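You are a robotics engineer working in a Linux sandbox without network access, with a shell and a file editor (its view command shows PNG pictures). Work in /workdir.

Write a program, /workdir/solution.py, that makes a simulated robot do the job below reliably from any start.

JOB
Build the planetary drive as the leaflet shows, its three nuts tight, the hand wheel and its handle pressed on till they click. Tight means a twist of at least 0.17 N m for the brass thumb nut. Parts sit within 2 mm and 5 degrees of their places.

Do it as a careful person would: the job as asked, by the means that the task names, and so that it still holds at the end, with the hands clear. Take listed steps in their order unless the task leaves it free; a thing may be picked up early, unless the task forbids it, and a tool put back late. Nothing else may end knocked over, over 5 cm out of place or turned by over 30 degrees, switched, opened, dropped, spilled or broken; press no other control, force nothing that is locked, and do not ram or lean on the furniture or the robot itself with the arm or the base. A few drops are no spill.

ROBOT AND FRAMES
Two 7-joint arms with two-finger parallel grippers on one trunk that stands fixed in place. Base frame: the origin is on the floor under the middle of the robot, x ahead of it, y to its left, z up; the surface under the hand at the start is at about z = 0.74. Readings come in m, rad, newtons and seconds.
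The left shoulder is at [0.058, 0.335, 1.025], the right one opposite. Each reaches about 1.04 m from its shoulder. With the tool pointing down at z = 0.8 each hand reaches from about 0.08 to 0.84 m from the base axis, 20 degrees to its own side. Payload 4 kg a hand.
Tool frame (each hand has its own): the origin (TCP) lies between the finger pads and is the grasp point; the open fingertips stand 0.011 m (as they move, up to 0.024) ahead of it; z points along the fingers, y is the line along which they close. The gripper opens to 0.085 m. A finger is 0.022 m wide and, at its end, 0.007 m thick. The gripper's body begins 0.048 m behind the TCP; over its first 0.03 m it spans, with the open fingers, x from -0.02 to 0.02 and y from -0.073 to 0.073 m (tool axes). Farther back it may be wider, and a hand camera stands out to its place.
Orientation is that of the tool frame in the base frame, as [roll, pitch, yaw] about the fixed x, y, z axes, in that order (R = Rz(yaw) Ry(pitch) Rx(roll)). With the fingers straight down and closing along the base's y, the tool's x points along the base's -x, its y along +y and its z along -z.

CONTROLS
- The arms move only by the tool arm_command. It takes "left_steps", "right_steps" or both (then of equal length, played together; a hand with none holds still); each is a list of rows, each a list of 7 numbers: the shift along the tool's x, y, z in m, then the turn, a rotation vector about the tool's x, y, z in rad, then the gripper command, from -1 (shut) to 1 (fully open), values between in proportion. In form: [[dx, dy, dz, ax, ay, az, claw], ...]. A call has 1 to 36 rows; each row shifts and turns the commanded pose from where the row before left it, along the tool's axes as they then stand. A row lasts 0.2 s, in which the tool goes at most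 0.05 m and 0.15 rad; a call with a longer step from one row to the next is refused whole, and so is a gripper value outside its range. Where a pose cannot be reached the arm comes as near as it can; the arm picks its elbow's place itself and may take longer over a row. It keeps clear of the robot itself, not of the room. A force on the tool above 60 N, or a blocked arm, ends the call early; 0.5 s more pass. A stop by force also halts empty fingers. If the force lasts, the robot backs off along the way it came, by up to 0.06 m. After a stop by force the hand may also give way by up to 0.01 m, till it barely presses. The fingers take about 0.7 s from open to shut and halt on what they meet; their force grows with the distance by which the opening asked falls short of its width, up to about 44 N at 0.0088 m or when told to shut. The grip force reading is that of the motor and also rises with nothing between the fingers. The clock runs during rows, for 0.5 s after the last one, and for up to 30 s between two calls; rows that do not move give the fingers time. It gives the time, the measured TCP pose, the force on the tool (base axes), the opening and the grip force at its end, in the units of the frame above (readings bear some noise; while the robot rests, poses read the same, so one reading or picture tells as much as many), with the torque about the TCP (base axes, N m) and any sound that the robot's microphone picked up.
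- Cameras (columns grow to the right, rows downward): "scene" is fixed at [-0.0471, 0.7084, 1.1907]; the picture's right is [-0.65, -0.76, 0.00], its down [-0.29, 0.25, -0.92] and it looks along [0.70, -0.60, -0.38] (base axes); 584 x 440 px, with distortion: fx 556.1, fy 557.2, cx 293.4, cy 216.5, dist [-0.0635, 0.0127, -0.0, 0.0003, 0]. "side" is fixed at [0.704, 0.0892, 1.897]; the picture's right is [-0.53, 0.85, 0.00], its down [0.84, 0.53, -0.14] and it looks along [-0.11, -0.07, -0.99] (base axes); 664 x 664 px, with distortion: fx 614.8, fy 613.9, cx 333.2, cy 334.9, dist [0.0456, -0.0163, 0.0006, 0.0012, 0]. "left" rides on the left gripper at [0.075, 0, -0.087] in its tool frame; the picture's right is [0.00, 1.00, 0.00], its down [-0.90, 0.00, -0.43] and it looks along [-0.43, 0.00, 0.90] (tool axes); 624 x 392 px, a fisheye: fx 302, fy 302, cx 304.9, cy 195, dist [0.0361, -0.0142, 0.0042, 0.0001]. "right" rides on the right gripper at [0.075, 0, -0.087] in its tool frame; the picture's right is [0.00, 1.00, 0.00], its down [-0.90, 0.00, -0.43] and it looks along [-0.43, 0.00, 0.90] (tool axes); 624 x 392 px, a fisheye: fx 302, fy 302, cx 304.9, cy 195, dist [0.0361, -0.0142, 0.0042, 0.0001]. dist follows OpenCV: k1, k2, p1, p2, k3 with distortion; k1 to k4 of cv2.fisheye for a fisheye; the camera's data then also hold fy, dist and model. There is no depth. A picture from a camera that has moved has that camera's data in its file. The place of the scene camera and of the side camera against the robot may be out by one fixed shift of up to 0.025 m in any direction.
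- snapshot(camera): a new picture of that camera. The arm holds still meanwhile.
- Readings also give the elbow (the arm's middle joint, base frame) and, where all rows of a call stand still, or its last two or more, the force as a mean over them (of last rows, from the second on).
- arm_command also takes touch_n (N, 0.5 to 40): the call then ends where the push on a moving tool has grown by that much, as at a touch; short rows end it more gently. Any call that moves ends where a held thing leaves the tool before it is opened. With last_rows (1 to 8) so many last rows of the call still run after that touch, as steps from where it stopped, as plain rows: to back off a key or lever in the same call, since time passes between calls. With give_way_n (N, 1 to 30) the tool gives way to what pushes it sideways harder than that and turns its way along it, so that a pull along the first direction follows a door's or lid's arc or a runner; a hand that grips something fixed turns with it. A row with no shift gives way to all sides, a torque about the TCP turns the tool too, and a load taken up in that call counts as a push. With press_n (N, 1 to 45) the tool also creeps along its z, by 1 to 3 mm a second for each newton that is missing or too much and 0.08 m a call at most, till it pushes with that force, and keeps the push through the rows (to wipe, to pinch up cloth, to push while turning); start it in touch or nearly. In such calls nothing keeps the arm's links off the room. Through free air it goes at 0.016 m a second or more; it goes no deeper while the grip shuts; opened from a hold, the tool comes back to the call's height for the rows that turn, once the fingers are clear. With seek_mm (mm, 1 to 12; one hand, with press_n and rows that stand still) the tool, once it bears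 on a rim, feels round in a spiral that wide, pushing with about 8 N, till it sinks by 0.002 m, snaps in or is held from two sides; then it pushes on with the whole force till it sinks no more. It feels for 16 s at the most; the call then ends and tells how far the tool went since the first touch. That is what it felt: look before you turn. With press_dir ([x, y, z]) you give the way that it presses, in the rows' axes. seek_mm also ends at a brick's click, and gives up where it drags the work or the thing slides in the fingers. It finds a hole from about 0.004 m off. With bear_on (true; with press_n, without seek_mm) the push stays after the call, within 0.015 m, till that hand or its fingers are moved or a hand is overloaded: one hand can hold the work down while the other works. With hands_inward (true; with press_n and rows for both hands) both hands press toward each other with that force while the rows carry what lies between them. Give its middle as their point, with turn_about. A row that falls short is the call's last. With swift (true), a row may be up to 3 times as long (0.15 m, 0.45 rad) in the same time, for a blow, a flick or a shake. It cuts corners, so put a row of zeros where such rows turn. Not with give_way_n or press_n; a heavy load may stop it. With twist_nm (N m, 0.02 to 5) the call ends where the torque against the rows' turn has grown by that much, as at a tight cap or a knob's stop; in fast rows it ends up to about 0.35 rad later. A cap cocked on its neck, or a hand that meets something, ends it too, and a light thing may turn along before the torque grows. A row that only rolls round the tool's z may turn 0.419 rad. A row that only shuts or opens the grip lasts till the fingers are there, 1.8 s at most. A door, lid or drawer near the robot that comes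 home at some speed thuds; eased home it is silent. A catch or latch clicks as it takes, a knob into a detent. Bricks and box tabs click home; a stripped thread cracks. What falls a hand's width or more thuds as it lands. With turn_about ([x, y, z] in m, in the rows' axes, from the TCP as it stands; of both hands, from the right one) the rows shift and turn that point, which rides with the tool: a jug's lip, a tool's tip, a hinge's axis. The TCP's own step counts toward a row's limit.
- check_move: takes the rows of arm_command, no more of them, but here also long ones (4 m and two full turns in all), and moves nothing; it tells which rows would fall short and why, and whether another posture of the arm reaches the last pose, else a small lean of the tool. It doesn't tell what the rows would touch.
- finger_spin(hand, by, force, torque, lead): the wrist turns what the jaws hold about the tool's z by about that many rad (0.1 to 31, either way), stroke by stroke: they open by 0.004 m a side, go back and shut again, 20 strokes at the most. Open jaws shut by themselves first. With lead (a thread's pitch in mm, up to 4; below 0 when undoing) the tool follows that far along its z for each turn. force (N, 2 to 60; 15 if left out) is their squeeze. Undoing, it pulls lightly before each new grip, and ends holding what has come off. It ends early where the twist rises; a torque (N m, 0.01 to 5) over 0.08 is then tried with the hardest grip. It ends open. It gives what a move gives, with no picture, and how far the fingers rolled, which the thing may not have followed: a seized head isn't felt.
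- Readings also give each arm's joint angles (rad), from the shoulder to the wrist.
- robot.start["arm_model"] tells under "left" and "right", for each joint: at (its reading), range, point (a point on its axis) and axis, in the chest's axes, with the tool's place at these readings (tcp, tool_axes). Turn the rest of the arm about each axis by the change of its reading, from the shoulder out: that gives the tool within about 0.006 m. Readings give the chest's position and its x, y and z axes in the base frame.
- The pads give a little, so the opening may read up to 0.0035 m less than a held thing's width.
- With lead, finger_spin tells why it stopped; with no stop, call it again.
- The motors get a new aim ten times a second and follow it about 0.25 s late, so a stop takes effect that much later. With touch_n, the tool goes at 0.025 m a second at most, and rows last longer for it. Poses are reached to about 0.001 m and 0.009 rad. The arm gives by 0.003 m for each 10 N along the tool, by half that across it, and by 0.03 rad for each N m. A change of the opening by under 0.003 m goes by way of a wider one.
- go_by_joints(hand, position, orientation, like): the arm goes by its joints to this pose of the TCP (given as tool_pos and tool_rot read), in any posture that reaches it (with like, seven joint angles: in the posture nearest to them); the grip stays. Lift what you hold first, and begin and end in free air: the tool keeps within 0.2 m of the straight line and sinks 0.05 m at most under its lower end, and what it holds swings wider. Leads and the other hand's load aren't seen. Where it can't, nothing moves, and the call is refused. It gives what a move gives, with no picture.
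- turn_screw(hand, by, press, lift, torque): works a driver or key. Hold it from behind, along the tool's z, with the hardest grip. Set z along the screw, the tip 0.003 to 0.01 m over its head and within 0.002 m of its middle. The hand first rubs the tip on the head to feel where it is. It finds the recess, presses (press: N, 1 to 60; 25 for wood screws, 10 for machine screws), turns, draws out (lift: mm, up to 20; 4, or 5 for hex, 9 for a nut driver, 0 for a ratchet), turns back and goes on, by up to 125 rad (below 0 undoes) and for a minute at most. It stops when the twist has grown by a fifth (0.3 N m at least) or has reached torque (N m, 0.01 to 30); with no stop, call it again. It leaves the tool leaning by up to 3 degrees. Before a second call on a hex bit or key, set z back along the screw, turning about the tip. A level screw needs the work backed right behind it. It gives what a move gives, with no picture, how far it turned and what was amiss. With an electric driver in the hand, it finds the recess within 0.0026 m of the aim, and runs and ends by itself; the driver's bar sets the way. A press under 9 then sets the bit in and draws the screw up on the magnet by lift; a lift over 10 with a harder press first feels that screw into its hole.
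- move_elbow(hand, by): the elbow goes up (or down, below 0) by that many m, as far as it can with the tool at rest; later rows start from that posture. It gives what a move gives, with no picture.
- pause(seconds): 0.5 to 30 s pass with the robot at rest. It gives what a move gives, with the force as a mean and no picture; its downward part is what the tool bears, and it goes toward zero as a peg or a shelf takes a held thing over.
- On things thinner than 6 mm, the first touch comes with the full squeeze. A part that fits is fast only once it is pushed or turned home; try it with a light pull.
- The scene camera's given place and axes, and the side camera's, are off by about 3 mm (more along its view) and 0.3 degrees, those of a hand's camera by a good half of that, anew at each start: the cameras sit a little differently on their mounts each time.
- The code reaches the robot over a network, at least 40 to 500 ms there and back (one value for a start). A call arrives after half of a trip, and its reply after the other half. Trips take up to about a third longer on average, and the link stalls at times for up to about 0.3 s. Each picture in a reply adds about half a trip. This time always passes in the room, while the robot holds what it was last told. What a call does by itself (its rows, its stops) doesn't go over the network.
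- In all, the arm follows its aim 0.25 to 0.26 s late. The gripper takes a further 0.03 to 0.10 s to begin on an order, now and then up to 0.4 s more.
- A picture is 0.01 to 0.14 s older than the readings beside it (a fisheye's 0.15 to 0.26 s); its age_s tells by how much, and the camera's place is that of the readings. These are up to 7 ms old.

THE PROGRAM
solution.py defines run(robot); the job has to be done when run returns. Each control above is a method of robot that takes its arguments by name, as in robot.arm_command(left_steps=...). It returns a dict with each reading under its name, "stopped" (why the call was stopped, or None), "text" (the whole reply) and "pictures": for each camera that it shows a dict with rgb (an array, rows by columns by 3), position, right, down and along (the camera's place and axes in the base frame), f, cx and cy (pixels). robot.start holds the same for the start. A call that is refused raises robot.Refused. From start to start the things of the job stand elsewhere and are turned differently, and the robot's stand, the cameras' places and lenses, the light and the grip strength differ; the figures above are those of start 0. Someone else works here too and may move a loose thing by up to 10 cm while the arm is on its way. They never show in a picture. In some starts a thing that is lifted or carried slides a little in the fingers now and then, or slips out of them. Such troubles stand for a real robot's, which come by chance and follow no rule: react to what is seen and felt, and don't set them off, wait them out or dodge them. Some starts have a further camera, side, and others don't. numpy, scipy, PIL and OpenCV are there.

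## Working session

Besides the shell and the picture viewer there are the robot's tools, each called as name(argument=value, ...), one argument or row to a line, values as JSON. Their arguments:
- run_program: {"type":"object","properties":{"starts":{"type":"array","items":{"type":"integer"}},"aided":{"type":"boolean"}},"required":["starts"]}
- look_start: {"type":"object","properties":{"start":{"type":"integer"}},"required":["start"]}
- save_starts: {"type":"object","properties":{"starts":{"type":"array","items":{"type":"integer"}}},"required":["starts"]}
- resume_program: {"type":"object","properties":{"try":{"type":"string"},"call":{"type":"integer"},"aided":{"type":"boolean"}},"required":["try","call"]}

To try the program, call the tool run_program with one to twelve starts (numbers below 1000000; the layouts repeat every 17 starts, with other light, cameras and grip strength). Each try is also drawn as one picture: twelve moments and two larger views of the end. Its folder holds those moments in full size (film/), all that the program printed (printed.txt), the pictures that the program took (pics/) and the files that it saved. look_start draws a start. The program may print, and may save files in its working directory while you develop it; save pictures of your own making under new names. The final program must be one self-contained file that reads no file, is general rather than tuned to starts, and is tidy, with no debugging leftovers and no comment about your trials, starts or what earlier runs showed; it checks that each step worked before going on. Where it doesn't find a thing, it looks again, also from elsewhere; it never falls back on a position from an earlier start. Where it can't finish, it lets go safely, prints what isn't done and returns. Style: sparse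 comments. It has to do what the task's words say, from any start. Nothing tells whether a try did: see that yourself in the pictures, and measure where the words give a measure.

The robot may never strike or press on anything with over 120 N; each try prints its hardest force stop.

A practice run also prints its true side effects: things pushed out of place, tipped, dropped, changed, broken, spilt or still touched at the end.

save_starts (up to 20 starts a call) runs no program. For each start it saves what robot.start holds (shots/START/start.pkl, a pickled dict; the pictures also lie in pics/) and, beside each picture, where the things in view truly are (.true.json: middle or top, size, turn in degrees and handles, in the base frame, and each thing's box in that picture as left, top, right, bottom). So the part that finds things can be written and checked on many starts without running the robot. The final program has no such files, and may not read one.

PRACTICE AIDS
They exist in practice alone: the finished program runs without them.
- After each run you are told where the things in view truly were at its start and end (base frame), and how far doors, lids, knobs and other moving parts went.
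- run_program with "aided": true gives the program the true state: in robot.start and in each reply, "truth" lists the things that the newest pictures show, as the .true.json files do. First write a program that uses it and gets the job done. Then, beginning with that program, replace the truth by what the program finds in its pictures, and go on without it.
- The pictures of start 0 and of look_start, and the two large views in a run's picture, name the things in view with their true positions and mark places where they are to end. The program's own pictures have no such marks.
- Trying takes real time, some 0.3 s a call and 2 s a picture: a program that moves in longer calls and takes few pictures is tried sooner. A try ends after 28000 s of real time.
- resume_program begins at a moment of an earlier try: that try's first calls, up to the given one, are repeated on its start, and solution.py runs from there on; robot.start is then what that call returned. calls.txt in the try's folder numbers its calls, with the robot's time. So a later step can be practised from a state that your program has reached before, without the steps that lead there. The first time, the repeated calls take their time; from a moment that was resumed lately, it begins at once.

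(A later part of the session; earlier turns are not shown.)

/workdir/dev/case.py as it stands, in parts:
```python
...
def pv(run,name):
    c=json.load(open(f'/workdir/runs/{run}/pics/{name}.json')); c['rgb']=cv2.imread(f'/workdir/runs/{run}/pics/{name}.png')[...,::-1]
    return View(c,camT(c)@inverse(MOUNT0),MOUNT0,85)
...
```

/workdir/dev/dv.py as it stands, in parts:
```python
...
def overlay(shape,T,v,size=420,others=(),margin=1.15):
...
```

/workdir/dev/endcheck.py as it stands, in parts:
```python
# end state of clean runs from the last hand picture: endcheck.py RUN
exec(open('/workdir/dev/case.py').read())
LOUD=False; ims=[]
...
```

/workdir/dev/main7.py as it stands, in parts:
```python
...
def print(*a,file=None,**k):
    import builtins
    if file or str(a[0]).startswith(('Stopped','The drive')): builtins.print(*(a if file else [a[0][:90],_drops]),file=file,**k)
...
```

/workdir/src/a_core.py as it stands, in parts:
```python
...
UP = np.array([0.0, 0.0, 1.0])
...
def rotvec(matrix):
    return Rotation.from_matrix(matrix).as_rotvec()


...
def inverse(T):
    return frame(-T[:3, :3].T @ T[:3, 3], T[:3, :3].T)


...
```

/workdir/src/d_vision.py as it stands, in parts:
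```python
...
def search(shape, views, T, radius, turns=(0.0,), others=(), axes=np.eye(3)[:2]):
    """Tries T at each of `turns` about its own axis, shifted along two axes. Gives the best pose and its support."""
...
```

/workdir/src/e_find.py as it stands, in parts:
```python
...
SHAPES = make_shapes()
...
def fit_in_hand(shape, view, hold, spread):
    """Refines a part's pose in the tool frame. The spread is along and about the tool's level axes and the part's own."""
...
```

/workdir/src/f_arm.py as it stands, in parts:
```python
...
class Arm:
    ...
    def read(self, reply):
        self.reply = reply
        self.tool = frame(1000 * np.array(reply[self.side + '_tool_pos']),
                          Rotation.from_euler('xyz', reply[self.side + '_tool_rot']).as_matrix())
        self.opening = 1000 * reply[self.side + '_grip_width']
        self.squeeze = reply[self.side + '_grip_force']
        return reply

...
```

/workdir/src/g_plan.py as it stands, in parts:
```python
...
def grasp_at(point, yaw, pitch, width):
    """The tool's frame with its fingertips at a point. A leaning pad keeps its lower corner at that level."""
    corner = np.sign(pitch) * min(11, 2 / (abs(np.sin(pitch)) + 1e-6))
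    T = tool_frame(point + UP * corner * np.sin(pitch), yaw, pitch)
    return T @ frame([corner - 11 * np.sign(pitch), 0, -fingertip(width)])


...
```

View /tmp/a.png

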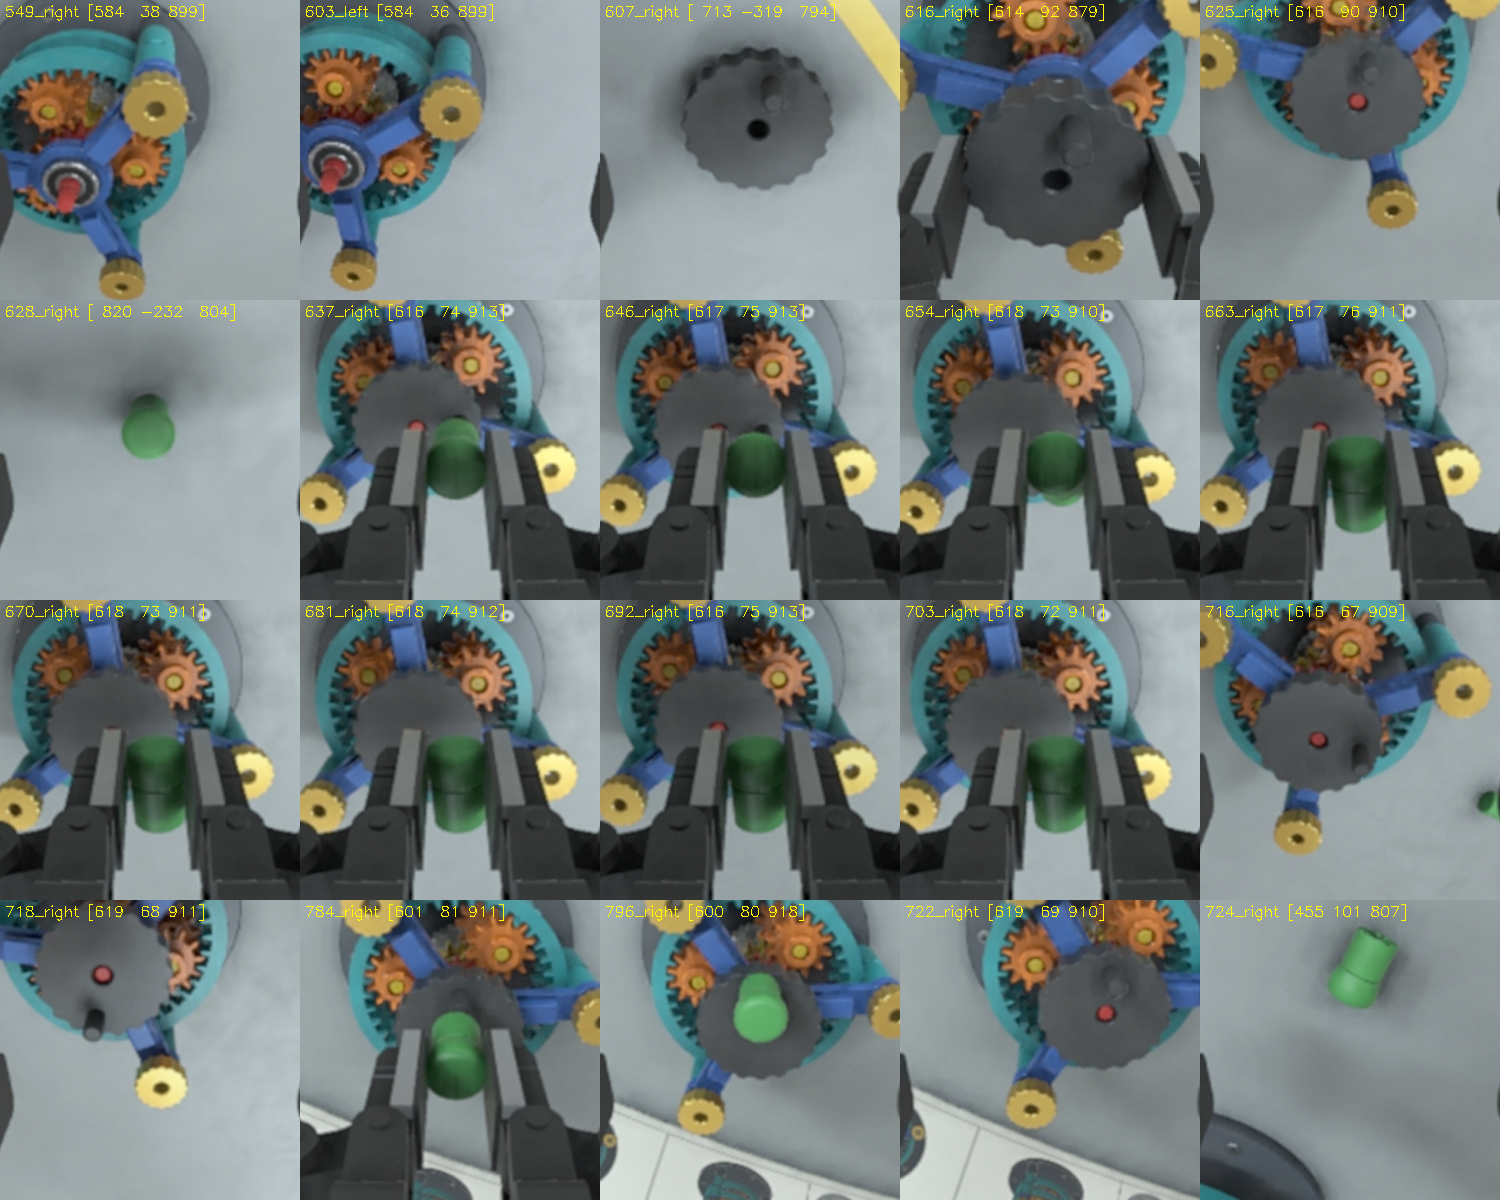

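```bash
cd /workdir; cat > /tmp/a.py <<'E'
exec(open('/workdir/dev/case.py').read())
np.set_printoptions(suppress=True,linewidth=200)
ims=[]
for d in sorted(glob.glob('runs/045*')+glob.glob('runs/044*')):
    D=d.split('/')[-1]
    names=[p.split('/')[-1][:-5] for p in sorted(glob.glob(f'runs/{D}/pics/*.json'),key=lambda p:int(p.split('/')[-1].split('_')[0]))]
    for n in (['637_right','646_right','784_right'] if D.endswith('174') else names[-2:-1]):
        v=pv(D,n); v.opening=18
        lean=np.arcsin(v.tool[2,0])
        G=grasp_at(12*UP,0,-lean,19); G2=grasp_at(12*UP,0,lean,19)
        G=min((G,G2),key=lambda g:abs(g[2,0]-v.tool[2,0]))
        hold=inverse(G); T=v.tool@hold
        axes = np.array([v.tool[:3, 1], np.cross(v.tool[:3, 1], T[:3, 2])])
        f=search(SHAPES['handle'],[v],T,4,axes=axes)[0]
        a=fit_in_hand(SHAPES['handle'],v,inverse(v.tool)@f,[1,.5,0,0,0,0]); b=fit_in_hand(SHAPES['handle'],v,a[0],[1,.5,1,0.002,0.03,0]); c=fit_in_hand(SHAPES['handle'],v,a[0],[1,.5,0.3,0.002,0.2,0])
        print(D[-3:],n,'lean %.0f'%np.degrees(lean),*(f'{np.round(h[:3,3]-hold[:3,3],1)} {np.degrees(rotvec(h[:3,:3]@hold[:3,:3].T))[1]:.1f} {s:.2f} |' for h,s in (a,b,c)))
        if abs(lean)>0.04 or D.endswith('174'):
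            im=overlay(SHAPES['handle'],v.tool@a[0],v,330,margin=1.7); cv2.putText(im,D[-3:]+' '+n+' %.0f'%np.degrees(lean),(4,16),0,0.5,(255,255,0),1); ims.append(im)
ims+=[ims[0]*0]*(-len(ims)%4)
Image.fromarray(np.vstack([np.hstack(ims[i:i+4]) for i in range(0,len(ims),4)])).save('/tmp/a.png')
E
python /tmp/a.py
```

```text
161 648_left lean 6 [ 0.7 -0.3  0.1] 0.0 0.47 | [ 0.1 -0.3  0.5] -1.1 0.54 | [ 0.2 -0.3  0.1] -1.9 0.53 |
162 591_right lean -1 [ 0.1 -1.1 -0. ] -0.0 0.47 | [ 0.  -1.1 -0.2] -0.9 0.48 | [-0.2 -1.1 -0. ] -1.3 0.48 |
163 582_right lean -0 [-0.2 -0.8  0. ] 0.0 0.33 | [ 0.5 -0.7 -1. ] 0.4 0.39 | [ 0.  -0.8 -0.1] 0.9 0.36 |
164 564_right lean 0 [ 1.6 -1.4  0. ] -0.0 0.38 | [ 1.2 -1.4  0.5] -1.1 0.43 | [ 1.3 -1.4  0.1] -1.8 0.42 |
165 706_right lean 12 [-4.  -2.  -0.8] -0.0 0.35 | [-3.4 -2.  -1.4] 1.1 0.44 | [-3.7 -2.  -0.6] 3.0 0.47 |
166 566_right lean 1 [ 0.3 -0.   0. ] 0.0 0.49 | [ 0.2 -0.1  0. ] 0.0 0.48 | [ 0.3 -0.   0. ] -0.0 0.50 |
167 775_right lean -0 [ 0.  -1.9 -0. ] -0.0 0.42 | [ 0.4 -1.9 -0.6] 0.3 0.44 | [ 0.2 -1.9 -0.1] 0.5 0.43 |
168 588_right lean 9 [ 0.5 -0.3  0.1] 0.0 0.56 | [ 0.4 -0.3  0.1] -0.2 0.56 | [ 0.4 -0.3  0.1] -0.4 0.56 |
169 594_left lean 12 [-0.  0. -0.] 0.0 0.44 | [-0.8  0.1  0.3] -1.6 0.56 | [-0.7  0.1 -0.1] -1.9 0.56 |
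170 729_right lean 0 [1.7 0.8 0. ] 0.0 0.53 | [1.6 0.8 0.2] -0.0 0.53 | [1.7 0.8 0.1] -0.1 0.53 |
171 603_right lean -0 [ 0.9 -1.5 -0. ] 0.0 0.45 | [ 1.1 -1.6 -0.4] -0.4 0.46 | [ 0.9 -1.6 -0.1] -0.3 0.45 |
172 682_right lean -0 [ 1. -1. -0.] -0.0 0.44 | [ 1.  -1.1 -0.2] -0.6 0.46 | [ 0.9 -1.  -0. ] -0.6 0.45 |
173 618_right lean 0 [1.2 0.1 0. ] 0.0 0.50 | [ 1.2  0.1 -0.1] -0.6 0.49 | [ 1.1  0.1 -0. ] -0.6 0.49 |
174 637_right lean 9 [1.1 2.  0.2] 0.0 0.47 | [0.9 2.1 0.3] -0.7 0.48 | [0.9 2.1 0.2] -1.2 0.46 |
174 646_right lean 9 [ 1.9 -0.3  0.3] -0.0 0.27 | [ 1.4 -0.2  0.1] -1.5 0.27 | [-0.6  0.7  0.1] -6.6 0.35 |
174 784_right lean 0 [2.9 1.8 0. ] -0.0 0.49 | [2.7 1.7 0.6] 0.4 0.51 | [2.9 1.7 0.1] 0.2 0.50 |
175 592_right lean -0 [ 2.5  0.3 -0. ] -0.0 0.47 | [ 2.9  0.3 -0.4] 0.6 0.50 | [ 2.8  0.3 -0.1] 1.4 0.48 |
176 695_left lean -0 [ 2.8  1.9 -0. ] -0.0 0.29 | [1.9 1.7 0.7] -1.2 0.33 | [1.8 1.5 0.1] -3.6 0.36 |
177 818_right lean 2 [-1.3 -0.8 -0.1] 0.0 0.42 | [-1.2 -0.9 -0.4] -0.8 0.45 | [-1.4 -0.8 -0.1] -0.7 0.43 |
178 666_left lean 6 [-2.2 -0.7 -0.2] 0.0 0.54 | [-2.  -0.7 -0.6] 0.1 0.54 | [-2.2 -0.7 -0.3] 0.3 0.54 |
179 604_right lean 0 [0.5 2.2 0. ] -0.0 0.50 | [0.  2.1 0.4] -0.7 0.52 | [0.2 2.1 0.1] -1.2 0.51 |
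180 630_right lean -1 [ 0.5 -0.2 -0. ] 0.0 0.47 | [ 0.8 -0.2 -0.7] -0.5 0.47 | [ 0.5 -0.2 -0.1] -0.4 0.46 |
181 715_right lean -0 [ 0.   0.4 -0. ] 0.0 0.50 | [ 0.4  0.4 -0.7] -0.0 0.51 | [ 0.1  0.4 -0.1] 0.2 0.49 |
182 607_right lean 12 [ 0.6 -2.   0.1] 0.0 0.39 | [ 0.6 -2.  -0. ] -0.5 0.40 | [ 0.5 -2.   0.1] -0.6 0.40 |
183 628_right lean 1 [0.5 0.4 0. ] 0.0 0.45 | [ 0.8  0.4 -0.3] 0.8 0.47 | [ 0.7  0.4 -0. ] 1.3 0.46 |
184 706_right lean -1 [ 1.8 -0.5 -0. ] 0.0 0.57 | [ 1.7 -0.5 -0. ] -0.7 0.59 | [ 1.7 -0.5 -0. ] -0.8 0.59 |
```

View /tmp/a.png

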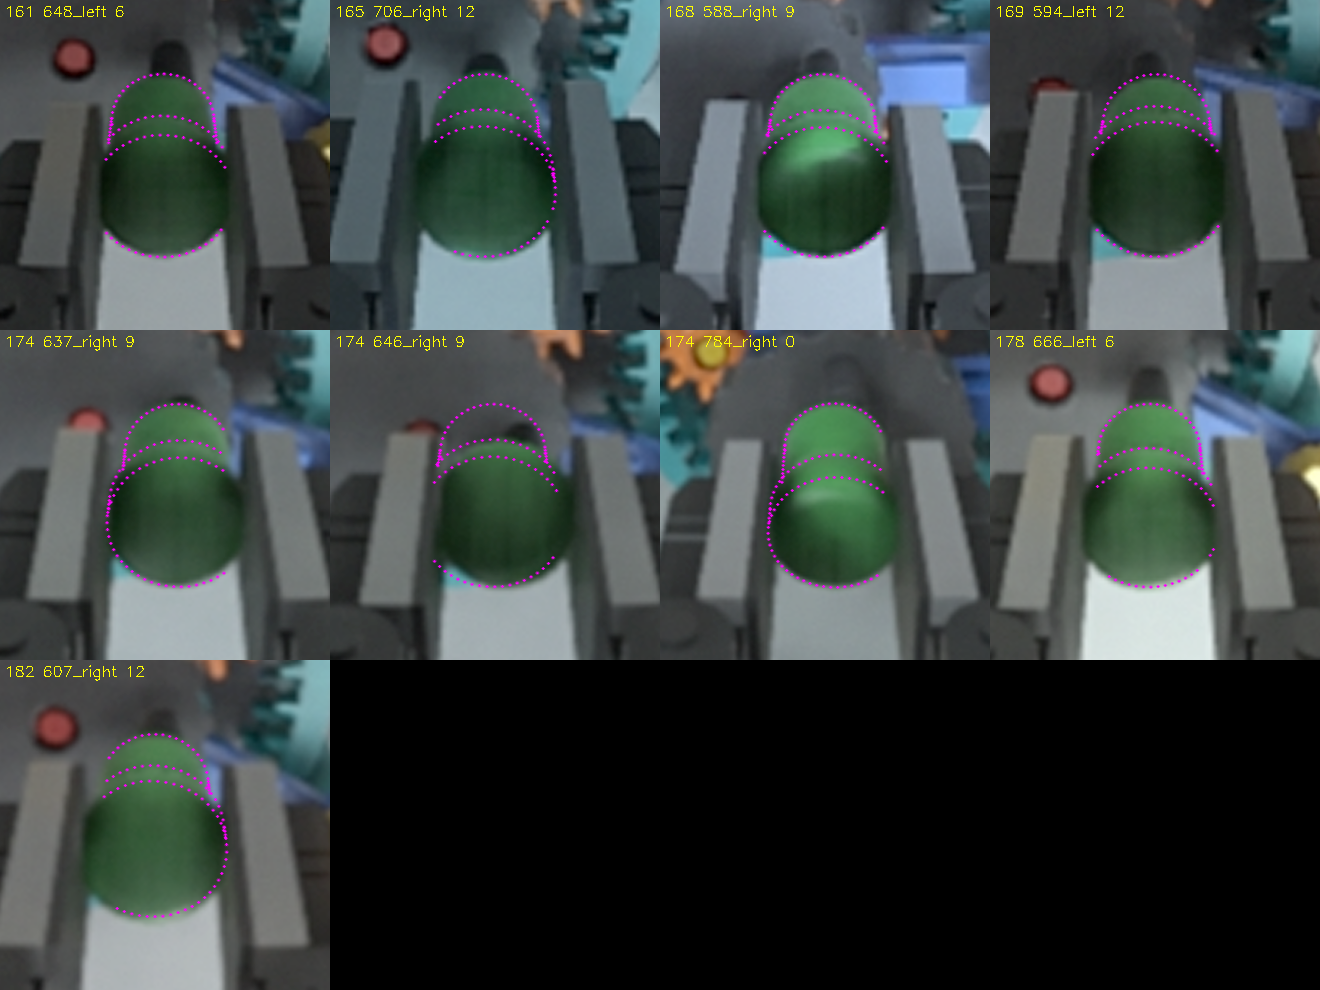

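```bash
cd /workdir; ls; cmp solution.py bak/final_044.py && echo same; wc -l src/*.py solution.py
```

```text
bak
dev
pics
runs
shots
solution.py
src
start0
same
    95 src/a_core.py
   109 src/b_shapes.py
    62 src/c_parts.py
   167 src/d_vision.py
   430 src/e_find.py
   211 src/f_arm.py
   276 src/g_plan.py
   198 src/h_bench.py
   181 src/i_hand.py
   417 src/j_job.py
  2116 solution.py
  4262 total
```

```bash
cd /workdir; cat src/j_job.py
```

```text
# ---------------------------------------------------------------- the job

NUT_SEAT, THREAD, THREAD_LENGTH, FIRST_TURN = 87.4, 1.0, 6.2, 0.9
CARRIER_YAW, WHEEL_YAW = np.pi / 3, -np.pi / 2
FASTENED = ('nut', 'wheel', 'handle')
# A part that lands on a rim is tried again this far to the side.
ASIDE = (0 * UP, 0 * UP, *polar(1.3, np.pi / 3 * np.array([0, 2, 4, 1, 3, 5])))


class Step:
    """`seat` gives the part's place. It first touches `rise` above that, and the hand lets go `short` above it."""

    def __init__(self, kind, seat, rise, put, finish=None, short=0.0):
        self.kind, self.seat, self.rise, self.put, self.finish, self.short = kind, seat, rise, put, finish, short


class Job(Handler):
    def __init__(self, robot):
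        super().__init__(robot)
        self.steps, self.done = self.list_steps(), 0

    def seat(self, height, radius=0.0, angle=0.0, yaw=0.0):
        return self.base.pose @ upright(*polar(radius, angle)[:2], height, yaw)

    def inward(self, T):
        return (self.base.place - T[:3, 3]) * [1, 1, 0] / PIN_CIRCLE

    def carrier(self):
        return [p for p in self.built if 'carrier' in p.kind][-1]

    def planets(self):
        return [p for p in self.built[self.built.index(self.carrier()):] if p.kind == 'planet']

    def carrier_turn(self):
        """How far the uppermost carrier is turned from where the leaflet has it; it turns four times as far as the one below."""
        turn = 0.0
        for part in [p for p in self.built if 'carrier' in p.kind]:
            turn = 4 * turn + wrap(yaw_of(inverse(self.base.pose) @ part.pose) - CARRIER_YAW - 4 * turn, THIRD)
        return turn

    def list_steps(self):
        def planet(height):
            angles = CARRIER_YAW + self.carrier_turn() + np.array(SPOKES)
            seats = [self.seat(height, PIN_CIRCLE - 0.6, a, -2 * a - TOOTH / 2) for a in angles]
            return next(T for T in seats if all(apart(T[:3, 3], p.place) > 10 for p in self.planets()))

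        def sun(height):
            nominal = CARRIER_YAW + 4 * self.carrier_turn()
            planets = [inverse(self.base.pose) @ p.pose for p in self.planets()]
            wanted = np.array([2 * np.arctan2(T[1, 3], T[0, 3]) - yaw_of(T) + TOOTH / 2 for T in planets])
            return self.seat(height, yaw=nominal + np.angle(np.exp(12j * (wanted - nominal)).sum()) / 12)

        def stage(height):
            return [Step('ring', lambda: self.seat(height), 94.5 - height, self.slide_on),
                    *(Step('planet', lambda: planet(height), 16.5, self.mesh) for _ in SPOKES)]

        return [
            Step('bearing', lambda: self.seat(9), 7.5, self.slide_on),
            Step('pulley carrier', lambda: self.seat(10.5, yaw=CARRIER_YAW), 5.5, self.slide_on),
            *stage(30.2),
            Step('sun carrier', lambda: sun(30.2), 13.5, self.mesh),
            *stage(55.2),
            Step('sun', lambda: sun(55.2), 13.5, self.mesh, self.set_train),
            Step('bridge', lambda: self.seat(80.4), 25, self.slide_on),
            Step('bearing', lambda: self.seat(82.9), 22.5, self.slide_on, self.push_home, short=8.5),
            *(Step('nut', lambda a=a: self.seat(NUT_SEAT, STUD_CIRCLE, a), 9, self.start_thread, self.screw_down,
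                   short=THREAD_LENGTH) for a in SPOKES),
            Step('wheel', lambda: self.seat(96.3, yaw=WHEEL_YAW), 8.5, self.press_on),
            Step('handle', lambda: self.built[-1].pose @ upright(WHEEL_PIN, 0, 12), 15, self.press_on)]

    def target(self, step):
        kind, seat = step.kind, step.seat()
        return Target(GRIPS[kind][1], alike(kind, shifted(seat, step.short * UP)), step.rise - step.short,
                      self.obstacles(*self.loose), FIRST_TURN * (kind == 'nut'), self.inward(seat) * (kind == 'planet'))

    def fit(self, step):
        target = self.target(step)
        arm = self.fetch(step.kind, target)
        goal = target.best(arm, shifted(inverse(arm.hold), 1.5 * UP), arm.aim)[1]
        if goal is None:
            raise Trouble(f'the {step.kind} cannot be brought to its place in this grip')
        for aside in ASIDE:
            self.bring(arm, shifted(goal, aside), target.rise)
            if step.put(arm, shifted(goal, aside)):
                break
            log('  ASIDE after', np.round(aside, 1))
        else:
            raise Trouble(f'the {step.kind} does not go into its place')
        part = self.release(arm, goal if step.kind == 'nut' else shifted(goal, -step.short * UP))
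        self.loose.remove(part)
        self.built.append(part)
        if not self.inspect(arm) and step.kind not in FASTENED:
            self.built.pop()
            raise Trouble(f'the {part.kind} is not seated')

    def bring(self, arm, goal, rise):
        """Brings the held part just over where it first touches, `rise` above the goal."""
        part = arm.held
        self.travel(arm, shifted(goal, (rise + 10) * UP) @ inverse(arm.hold))
        self.check_hold(arm)
        T = shifted(goal, (rise + 3) * UP) @ inverse(arm.hold)
        if not arm.move(T, speed=100):
            raise Trouble(f'the {part.kind} met something on the way down')
        holes = polar(STUD_CIRCLE, np.array(SPOKES)) if part.kind in ('ring', 'bridge') else [[0, 0, 0]]
        arm.settle(T, 0.5, points=apply(arm.hold, holes))
        log(f'  over seat: yaw {arm.yaw_and_lean(T)[0]:.2f} lean {np.degrees(leaning(T) / 15):.0f}', where(arm, goal))

    @staticmethod
    def above(arm, goal):
        return (arm.tool @ arm.hold)[2, 3] - goal[2, 3]

    def lower(self, arm, goal, force, beyond=4.0):
        arm.move(shifted(arm.aim, -UP * (self.above(arm, goal) + beyond)), touch_n=force)
        log('  lowered', where(arm, goal))
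        if arm.has_lost():
            raise Trouble(f'the {arm.held.kind} has slipped out')

    def slide_on(self, arm, goal):
        self.lower(arm, goal, 10, 0.0 if arm.held.kind == 'bearing' and self.built else 4.0)
        return self.above(arm, goal) < 1.7

    def mesh(self, arm, goal):
        """Lowers a gear lightly, as the carriers tip easily. Where its teeth land on others, it is turned a little."""
        for turn in (0, 0.13, -0.13, 0.26):
            if turn:
                by = 0.7 * self.inward(goal) + UP * (self.above(arm, goal) + 2)
                T = shifted(goal @ upright(0, 0, 0, turn), by) @ inverse(arm.hold)
                arm.move(T, speed=100)
                arm.settle(T, 0.6, 2)
            self.lower(arm, goal, 4, 0.0)
            if self.above(arm, goal) > 11.5 or 6 <= self.above(arm, goal) < 8.5:
                self.lower(arm, goal, 4, 0.0)
            if self.above(arm, goal) < 6:
                return True
        raise Trouble(f'the {arm.held.kind} does not mesh')

    def press_on(self, arm, goal):
        """Presses till the part clicks, but no further where it has landed on the rim."""
        for force in (12, 16, 20):
            self.lower(arm, goal, force, 10)
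            if arm.heard('click', 'snap'):
                return True
            if self.above(arm, goal) > 5:
                break
        return False

    def start_thread(self, arm, goal):
        """Gives the nut a first turn and pulls lightly to feel whether the thread has taken."""
        self.lower(arm, goal, 5)
        arm.move(shifted(arm.aim, -1.5 * UP))
        arm.turn(inverse(arm.hold), FIRST_TURN, THREAD)
        log('  turned', where(arm, goal))
        arm.move(shifted(arm.aim, 14 * UP), touch_n=6)
        log('  pulled', where(arm, goal))
        return self.above(arm, goal) < 2

    def inspect(self, arm):
        """Draws back from the last part built and tells whether it is seen in its place."""
        part = self.built[-1]
        self.lift(arm, max(TABLE + 135, part.place[2] + part.shape.height + 25) - (arm.aim[2, 3] - 24))
        arm.move(opening=85, rest=4)
        views = [arm.look()]
        seated = self.seated(part, views)
        if seated or part.kind == 'planet':
            self.follow_train(views)
        return seated

    def seated(self, part, views):
        if part.kind == 'wheel':
            part.pose = face_pin(views, part.pose)[0]
        elif PERIOD[part.kind] == TOOTH:
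            part.pose = upright(*part.place, yaw_of(locate(part.kind, views, part.pose, 1.5, self.around(part))[0]))
        spread = 1, 1, 1, 0, 0, 0.1 * bool(PERIOD[part.kind])
        pose, score = fit_pose(part.shape, views, part.pose, spread, others=self.around(part))
        log(f'  built {part.kind} {np.round(pose[:3, 3] - part.place, 2)} yaw {np.degrees(yaw_of(inverse(part.pose) @ pose)):.1f} score {score:.2f}')
        if part.kind == 'wheel':
            part.pose = part.pose @ upright(0, 0, 0, yaw_of(inverse(part.pose) @ pose))
        return score > 0.35 and np.linalg.norm(pose[:3, 3] - part.place) < 2.5

    def around(self, *without):
        return [(p.shape, p.pose) for p in (self.base, *self.built, *self.fallen()) if p not in without]

    def follow_train(self, views, most=0.2):
        """The carrier turns freely; this finds how it and its planets stand now. False where it is gone."""
        if len(self.built) < 2 or any(p.kind == 'bridge' for p in self.built):
            return True
        carrier, planets = self.carrier(), self.planets()
        best = 0.0, 0.0
        for turn in np.arange(-most, most + 0.05, 0.1):
            swing = self.base.pose @ upright(0, 0, 0, turn) @ inverse(self.base.pose)
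            others = self.around(carrier, *planets) + [(p.shape, swing @ p.pose) for p in planets]
            pose, score = fit_pose(carrier.shape, views, swing @ carrier.pose, (1, 1, 0, 0, 0, 0.1), others=others)
            best = max(best, (score - 0.1 * abs(turn), yaw_of(inverse(carrier.pose) @ pose)))
        if best[0] > 0.25:
            self.turn_train(best[1])
        log(f'  carrier by {np.degrees(best[1]):.1f} to {np.degrees(self.carrier_turn()):.1f} score {best[0]:.2f}')
        if len(planets) == 3:
            found = [locate('planet', views, p.pose, 2.5, self.around(p)) for p in planets]
            arms = np.array([T[:2, 3] @ [1, 1j] for T, _ in found]), np.array([p.place[:2] @ [1, 1j] for p in planets])
            log('  planets', np.round([s for _, s in found], 2))
            if min(score for _, score in found) > 0.3:
                self.turn_train(np.angle(np.vdot(arms[1] - arms[1].mean(), arms[0])))
                for planet, (T, _) in zip(planets, found):
                    planet.pose = upright(*planet.place, yaw_of(T))
            log(f'  carrier to {np.degrees(self.carrier_turn()):.1f}')
        return best[0] > 0.22

    def turn_train(self, angle):
        for part in [p for p in self.built[:0:-1] if p.kind != 'ring']:
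            swing = self.base.pose @ upright(0, 0, 0, angle) @ inverse(self.base.pose)
            part.pose = swing @ part.pose @ upright(0, 0, 0, angle * {'planet': -3, 'sun': 3}.get(part.kind, 0))
            angle /= 4 if 'carrier' in part.kind else 1

    def stroke(self, part, place, level):
        """The arm, the grasp, and the first and last yaw of the widest clockwise sweep in which it can hold the part."""
        points, best = self.obstacles(part), (0,)
        for arm, penalty in self.arm_costs():
            yaws = arm.bearing(place) + arm.sign * np.arange(0.2, 5.15, 0.1)[::-arm.sign]
            for pitch in np.radians([0, 9, -9, 14, -14]):
                grasp, count = grasp_at((level - 7 * abs(pitch)) * UP, 0, pitch, part.width), 0
                for i, yaw in enumerate(yaws):
                    T = upright(*place, yaw) @ grasp
                    count = count + 1 if arm.reaches(T) and clearance(T, part.width + SPARE, points) > 2 else 0
                    if count > best[0] + penalty:
                        best = count, arm, grasp, yaws[i - count + 1], yaw
                if best[0] == len(yaws):
                    break
        if best[0] < 5:
            raise Trouble(f'no room to turn the {part.kind}')
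        return best[1:]

    def reach_down(self, arm, T, opening):
        self.travel(arm, shifted(T, 22 * UP), opening)
        arm.settle(shifted(T, 22 * UP), 1.0, 2)
        return arm.move(shifted(arm.aim, -UP * (arm.tool[2, 3] - T[2, 3])), touch_n=5)

    def set_train(self):
        """Turns the sun gear till the planets stand between the studs, as on the leaflet."""
        sun = self.built[-1]
        for _ in range(3):
            if abs(self.carrier_turn()) < 0.035:
                return
            arm, grasp, first, last = self.stroke(sun, sun.place, 28)
            angle = np.clip(4 * self.carrier_turn() + 0.05 * np.sign(self.carrier_turn()), last - first, first - last)
            yaw = np.clip(arm.yaw_and_lean(arm.aim)[0], last + max(angle, 0), first + min(angle, 0))
            self.reach_down(arm, upright(*sun.place, yaw) @ grasp, sun.width + SPARE)
            arm.grip(sun.width - 5)
            before = arm.yaw_and_lean(arm.tool)[0]
            arm.turn(grasp, angle, twist_nm=0.15)
            self.turn_train((arm.yaw_and_lean(arm.tool)[0] - before) / 4)
            arm.grip(sun.width + SPARE)
            self.inspect(arm)
        if abs(self.carrier_turn()) > 0.06:
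            raise Trouble('the planets do not come to stand between the studs')

    def push_home(self):
        """The ribs keep the fingers from taking the bearing all the way, so their tips push it."""
        poses = [self.seat(0, yaw=yaw) @ grasp_at((self.built[-1].place[2] - TABLE + 7.8) * UP, 0, pitch, 14)
                 for pitch in (0, 0.1, -0.1) for yaw in np.pi / 6 + np.arange(6) * np.pi / 3]
        _, (arm, T) = cheapest([(penalty + leaning(T) + turning(arm, arm.aim, T), (arm, T))
                                for arm, penalty in self.arm_costs() for T in poses if arm.reaches(T)], lambda *_: 0)
        self.reach_down(arm, shifted(T, 3 * UP), 14)
        arm.move(shifted(arm.aim, -UP * (arm.tool[2, 3] - T[2, 3] + 6)), touch_n=12)
        high = arm.tool[2, 3] - T[2, 3]
        log('  pushed', np.round(arm.tool[:3, 3] - T[:3, 3], 1), arm.force)
        self.lift(arm, 35)
        if high > 2:
            raise Trouble('the bearing does not go down')

    def screw_down(self):
        nut, floor = self.built[-1], TABLE + NUT_SEAT
        arm, grasp, first, last = self.stroke(nut, [*nut.place[:2], floor], 9.0)
        log('  strokes', arm.side, round(leaning(grasp) / 15, 2), first, last)

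        def poise(yaw):
            if abs(arm.yaw_and_lean(arm.aim)[0] - yaw) > 0.02:
                arm.turn(grasp, arm.yaw_and_lean(arm.aim)[0] - yaw)
            arm.settle(upright(*nut.place[:2], max(nut.place[2] - 1, floor), yaw) @ grasp, 1.0, 4, height=1.2)

        def tighten(torque):
            poise((first + last) / 2 + 0.2)
            arm.read(self.robot.finger_spin(hand=arm.side, by=0.8, lead=THREAD, force=60, torque=torque))
            arm.aim, arm.asked = arm.tool, nut.width + SPARE
            return arm.stopped_by('twist')

        self.reach_down(arm, upright(*nut.place, first) @ grasp, nut.width + SPARE)
        pinch = 4.5
        for _ in range(int(50 / (first - last)) + 3):
            poise(first)
            arm.grip(nut.width - pinch)
            if arm.opening < nut.width - 2.5:
                raise Trouble('the nut is not between the fingers')
            pinch = np.clip(pinch * 19 / max(arm.squeeze, 1), 4.5, 12)
            free = arm.turn(grasp, first - last, THREAD * (nut.place[2] > floor + 1.5), twist_nm=0.1)
            nut.pose = shifted(nut.pose, UP * THREAD * (arm.yaw_and_lean(arm.tool)[0] - first) / (2 * np.pi))
            log(f'  stroke at {nut.place[2] - floor:.2f} tool {(arm.tool @ inverse(grasp))[2, 3] - floor:.1f} w {arm.opening:.1f} F {arm.force} G {arm.squeeze}')
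            arm.grip(nut.width + SPARE)
            left = nut.place[2] - floor
            if (not free or left < -0.5) and tighten(0.18):
                break
        else:
            raise Trouble('the nut does not get tight')
        log(f'  tight at {left:.2f}')
        if left > 2.5:
            raise Trouble('the nut jams above its seat')
        # For a margin; a weak grip slips before it gets there.
        tighten(0.25)
        nut.pose = upright(*nut.place[:2], floor)
        self.inspect(arm)

    def adopt(self, step, views):
        """Takes a part that is missing as built where it has fallen into its place."""
        part = Part(step.kind, step.seat())
        if self.seated(part, views) and colour_match(part.kind, views, part.pose) >= 0.4:
            self.built.append(part)
            self.follow_train(views)

    def uppermost(self):
        """The parts that can be lifted off again."""
        top = [p for p in self.built[-1:] if p.place[2] < TABLE + 82]
        return self.planets() if top and top[0].kind == 'planet' else top

    def look_over(self, centre):
        views = self.circle(centre, 170)
        if apart(centre, self.base.place) > 120:
            return self.look_round(views, centre)
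        self.follow_train(views, 1.0)
        step = self.steps[min(len(self.built), len(self.steps) - 1)]
        if step.kind == 'handle':
            self.seated(self.built[-1], views)
        if step.kind in self.missing() and step.kind not in FASTENED:
            self.adopt(step, views)
        self.look_round(views, centre)
        if self.missing():
            return
        if self.follow_train(views):
            self.built = [p for p in self.built if p not in self.uppermost() or self.seated(p, views)]
        else:
            del self.built[self.built.index(self.carrier()):]
        if self.missing():
            self.look_round(views, centre)

    def fallen(self):
        return [p for p in self.loose if not p.standing]

    def put_right(self, shift):
        """Looks over the places where something went wrong and stands up what has fallen.

        Where that lies too deep in the drive, the parts over it come off first."""
        for _ in range(14):
            if self.mishaps:
                self.free_hand()
                while self.mishaps:
                    self.look_over(self.mishaps.pop())
                if self.missing():
                    self.comb(shift)
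            if not self.fallen():
                return
            part = self.fallen()[0]
            over = []
            if apart(part.middle, self.base.place) < 70 + part.shape.radius:
                self.mishaps, over = [self.base.place], self.uppermost()
            if not any(map(self.stand_up, [part] + over)):
                self.misses.clear()
                raise Trouble(f'no way to grip the {part.kind}')
        raise Trouble(f'the {part.kind} does not stay upright')

    def advance(self):
        self.done = min(self.done, len(self.built))
        step = self.steps[self.done]
        if len(self.built) == self.done:
            self.fit(step)
        if step.finish:
            step.finish()
        self.done += 1

    def build(self):
        """Works through the steps. After trouble it goes on from what it then finds."""
        troubles = []
        while self.done < len(self.steps):
            try:
                if not self.loose and not self.built:
                    self.survey()
                self.put_right((70, 0, -70)[len(troubles) % 3])
                self.advance()
            except Exception as trouble:
                log('TROUBLE', trouble if isinstance(trouble, Trouble) else _tb.format_exc())
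                print(f'{self.steps[self.done].kind}: {trouble}')
                troubles.append(self.done)
                if troubles.count(self.done) == 8 or len(troubles) == 30:
                    raise
                place = apply(self.active.tool, [0, 0, 24])
                self.mishaps = [p for p in self.mishaps[-2:] if apart(p, place) > 50] + [place]

    def withdraw(self):
        """Lets go of whatever is held, at worst on what lies right below, and takes the hand clear."""
        arm = self.active
        for last in (False, False, False, True) * bool(arm):
            try:
                if last and arm.held:
                    arm.move(shifted(arm.aim, UP * (TABLE - arm.aim[2, 3])), touch_n=3)
                    self.release(arm, arm.tool @ arm.hold)
                self.free_hand()
                return self.park(arm)
            except Exception as trouble:
                print(f'withdrawing: {trouble}')


def run(robot):
    job = Job(robot)
    try:
        job.build()
        print('The drive is built.')
    except Exception as trouble:
        log(_tb.format_exc())
        print(f'Stopped: {trouble}. Not done: {", ".join(step.kind for step in job.steps[job.done:])}.')
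    job.withdraw()
```

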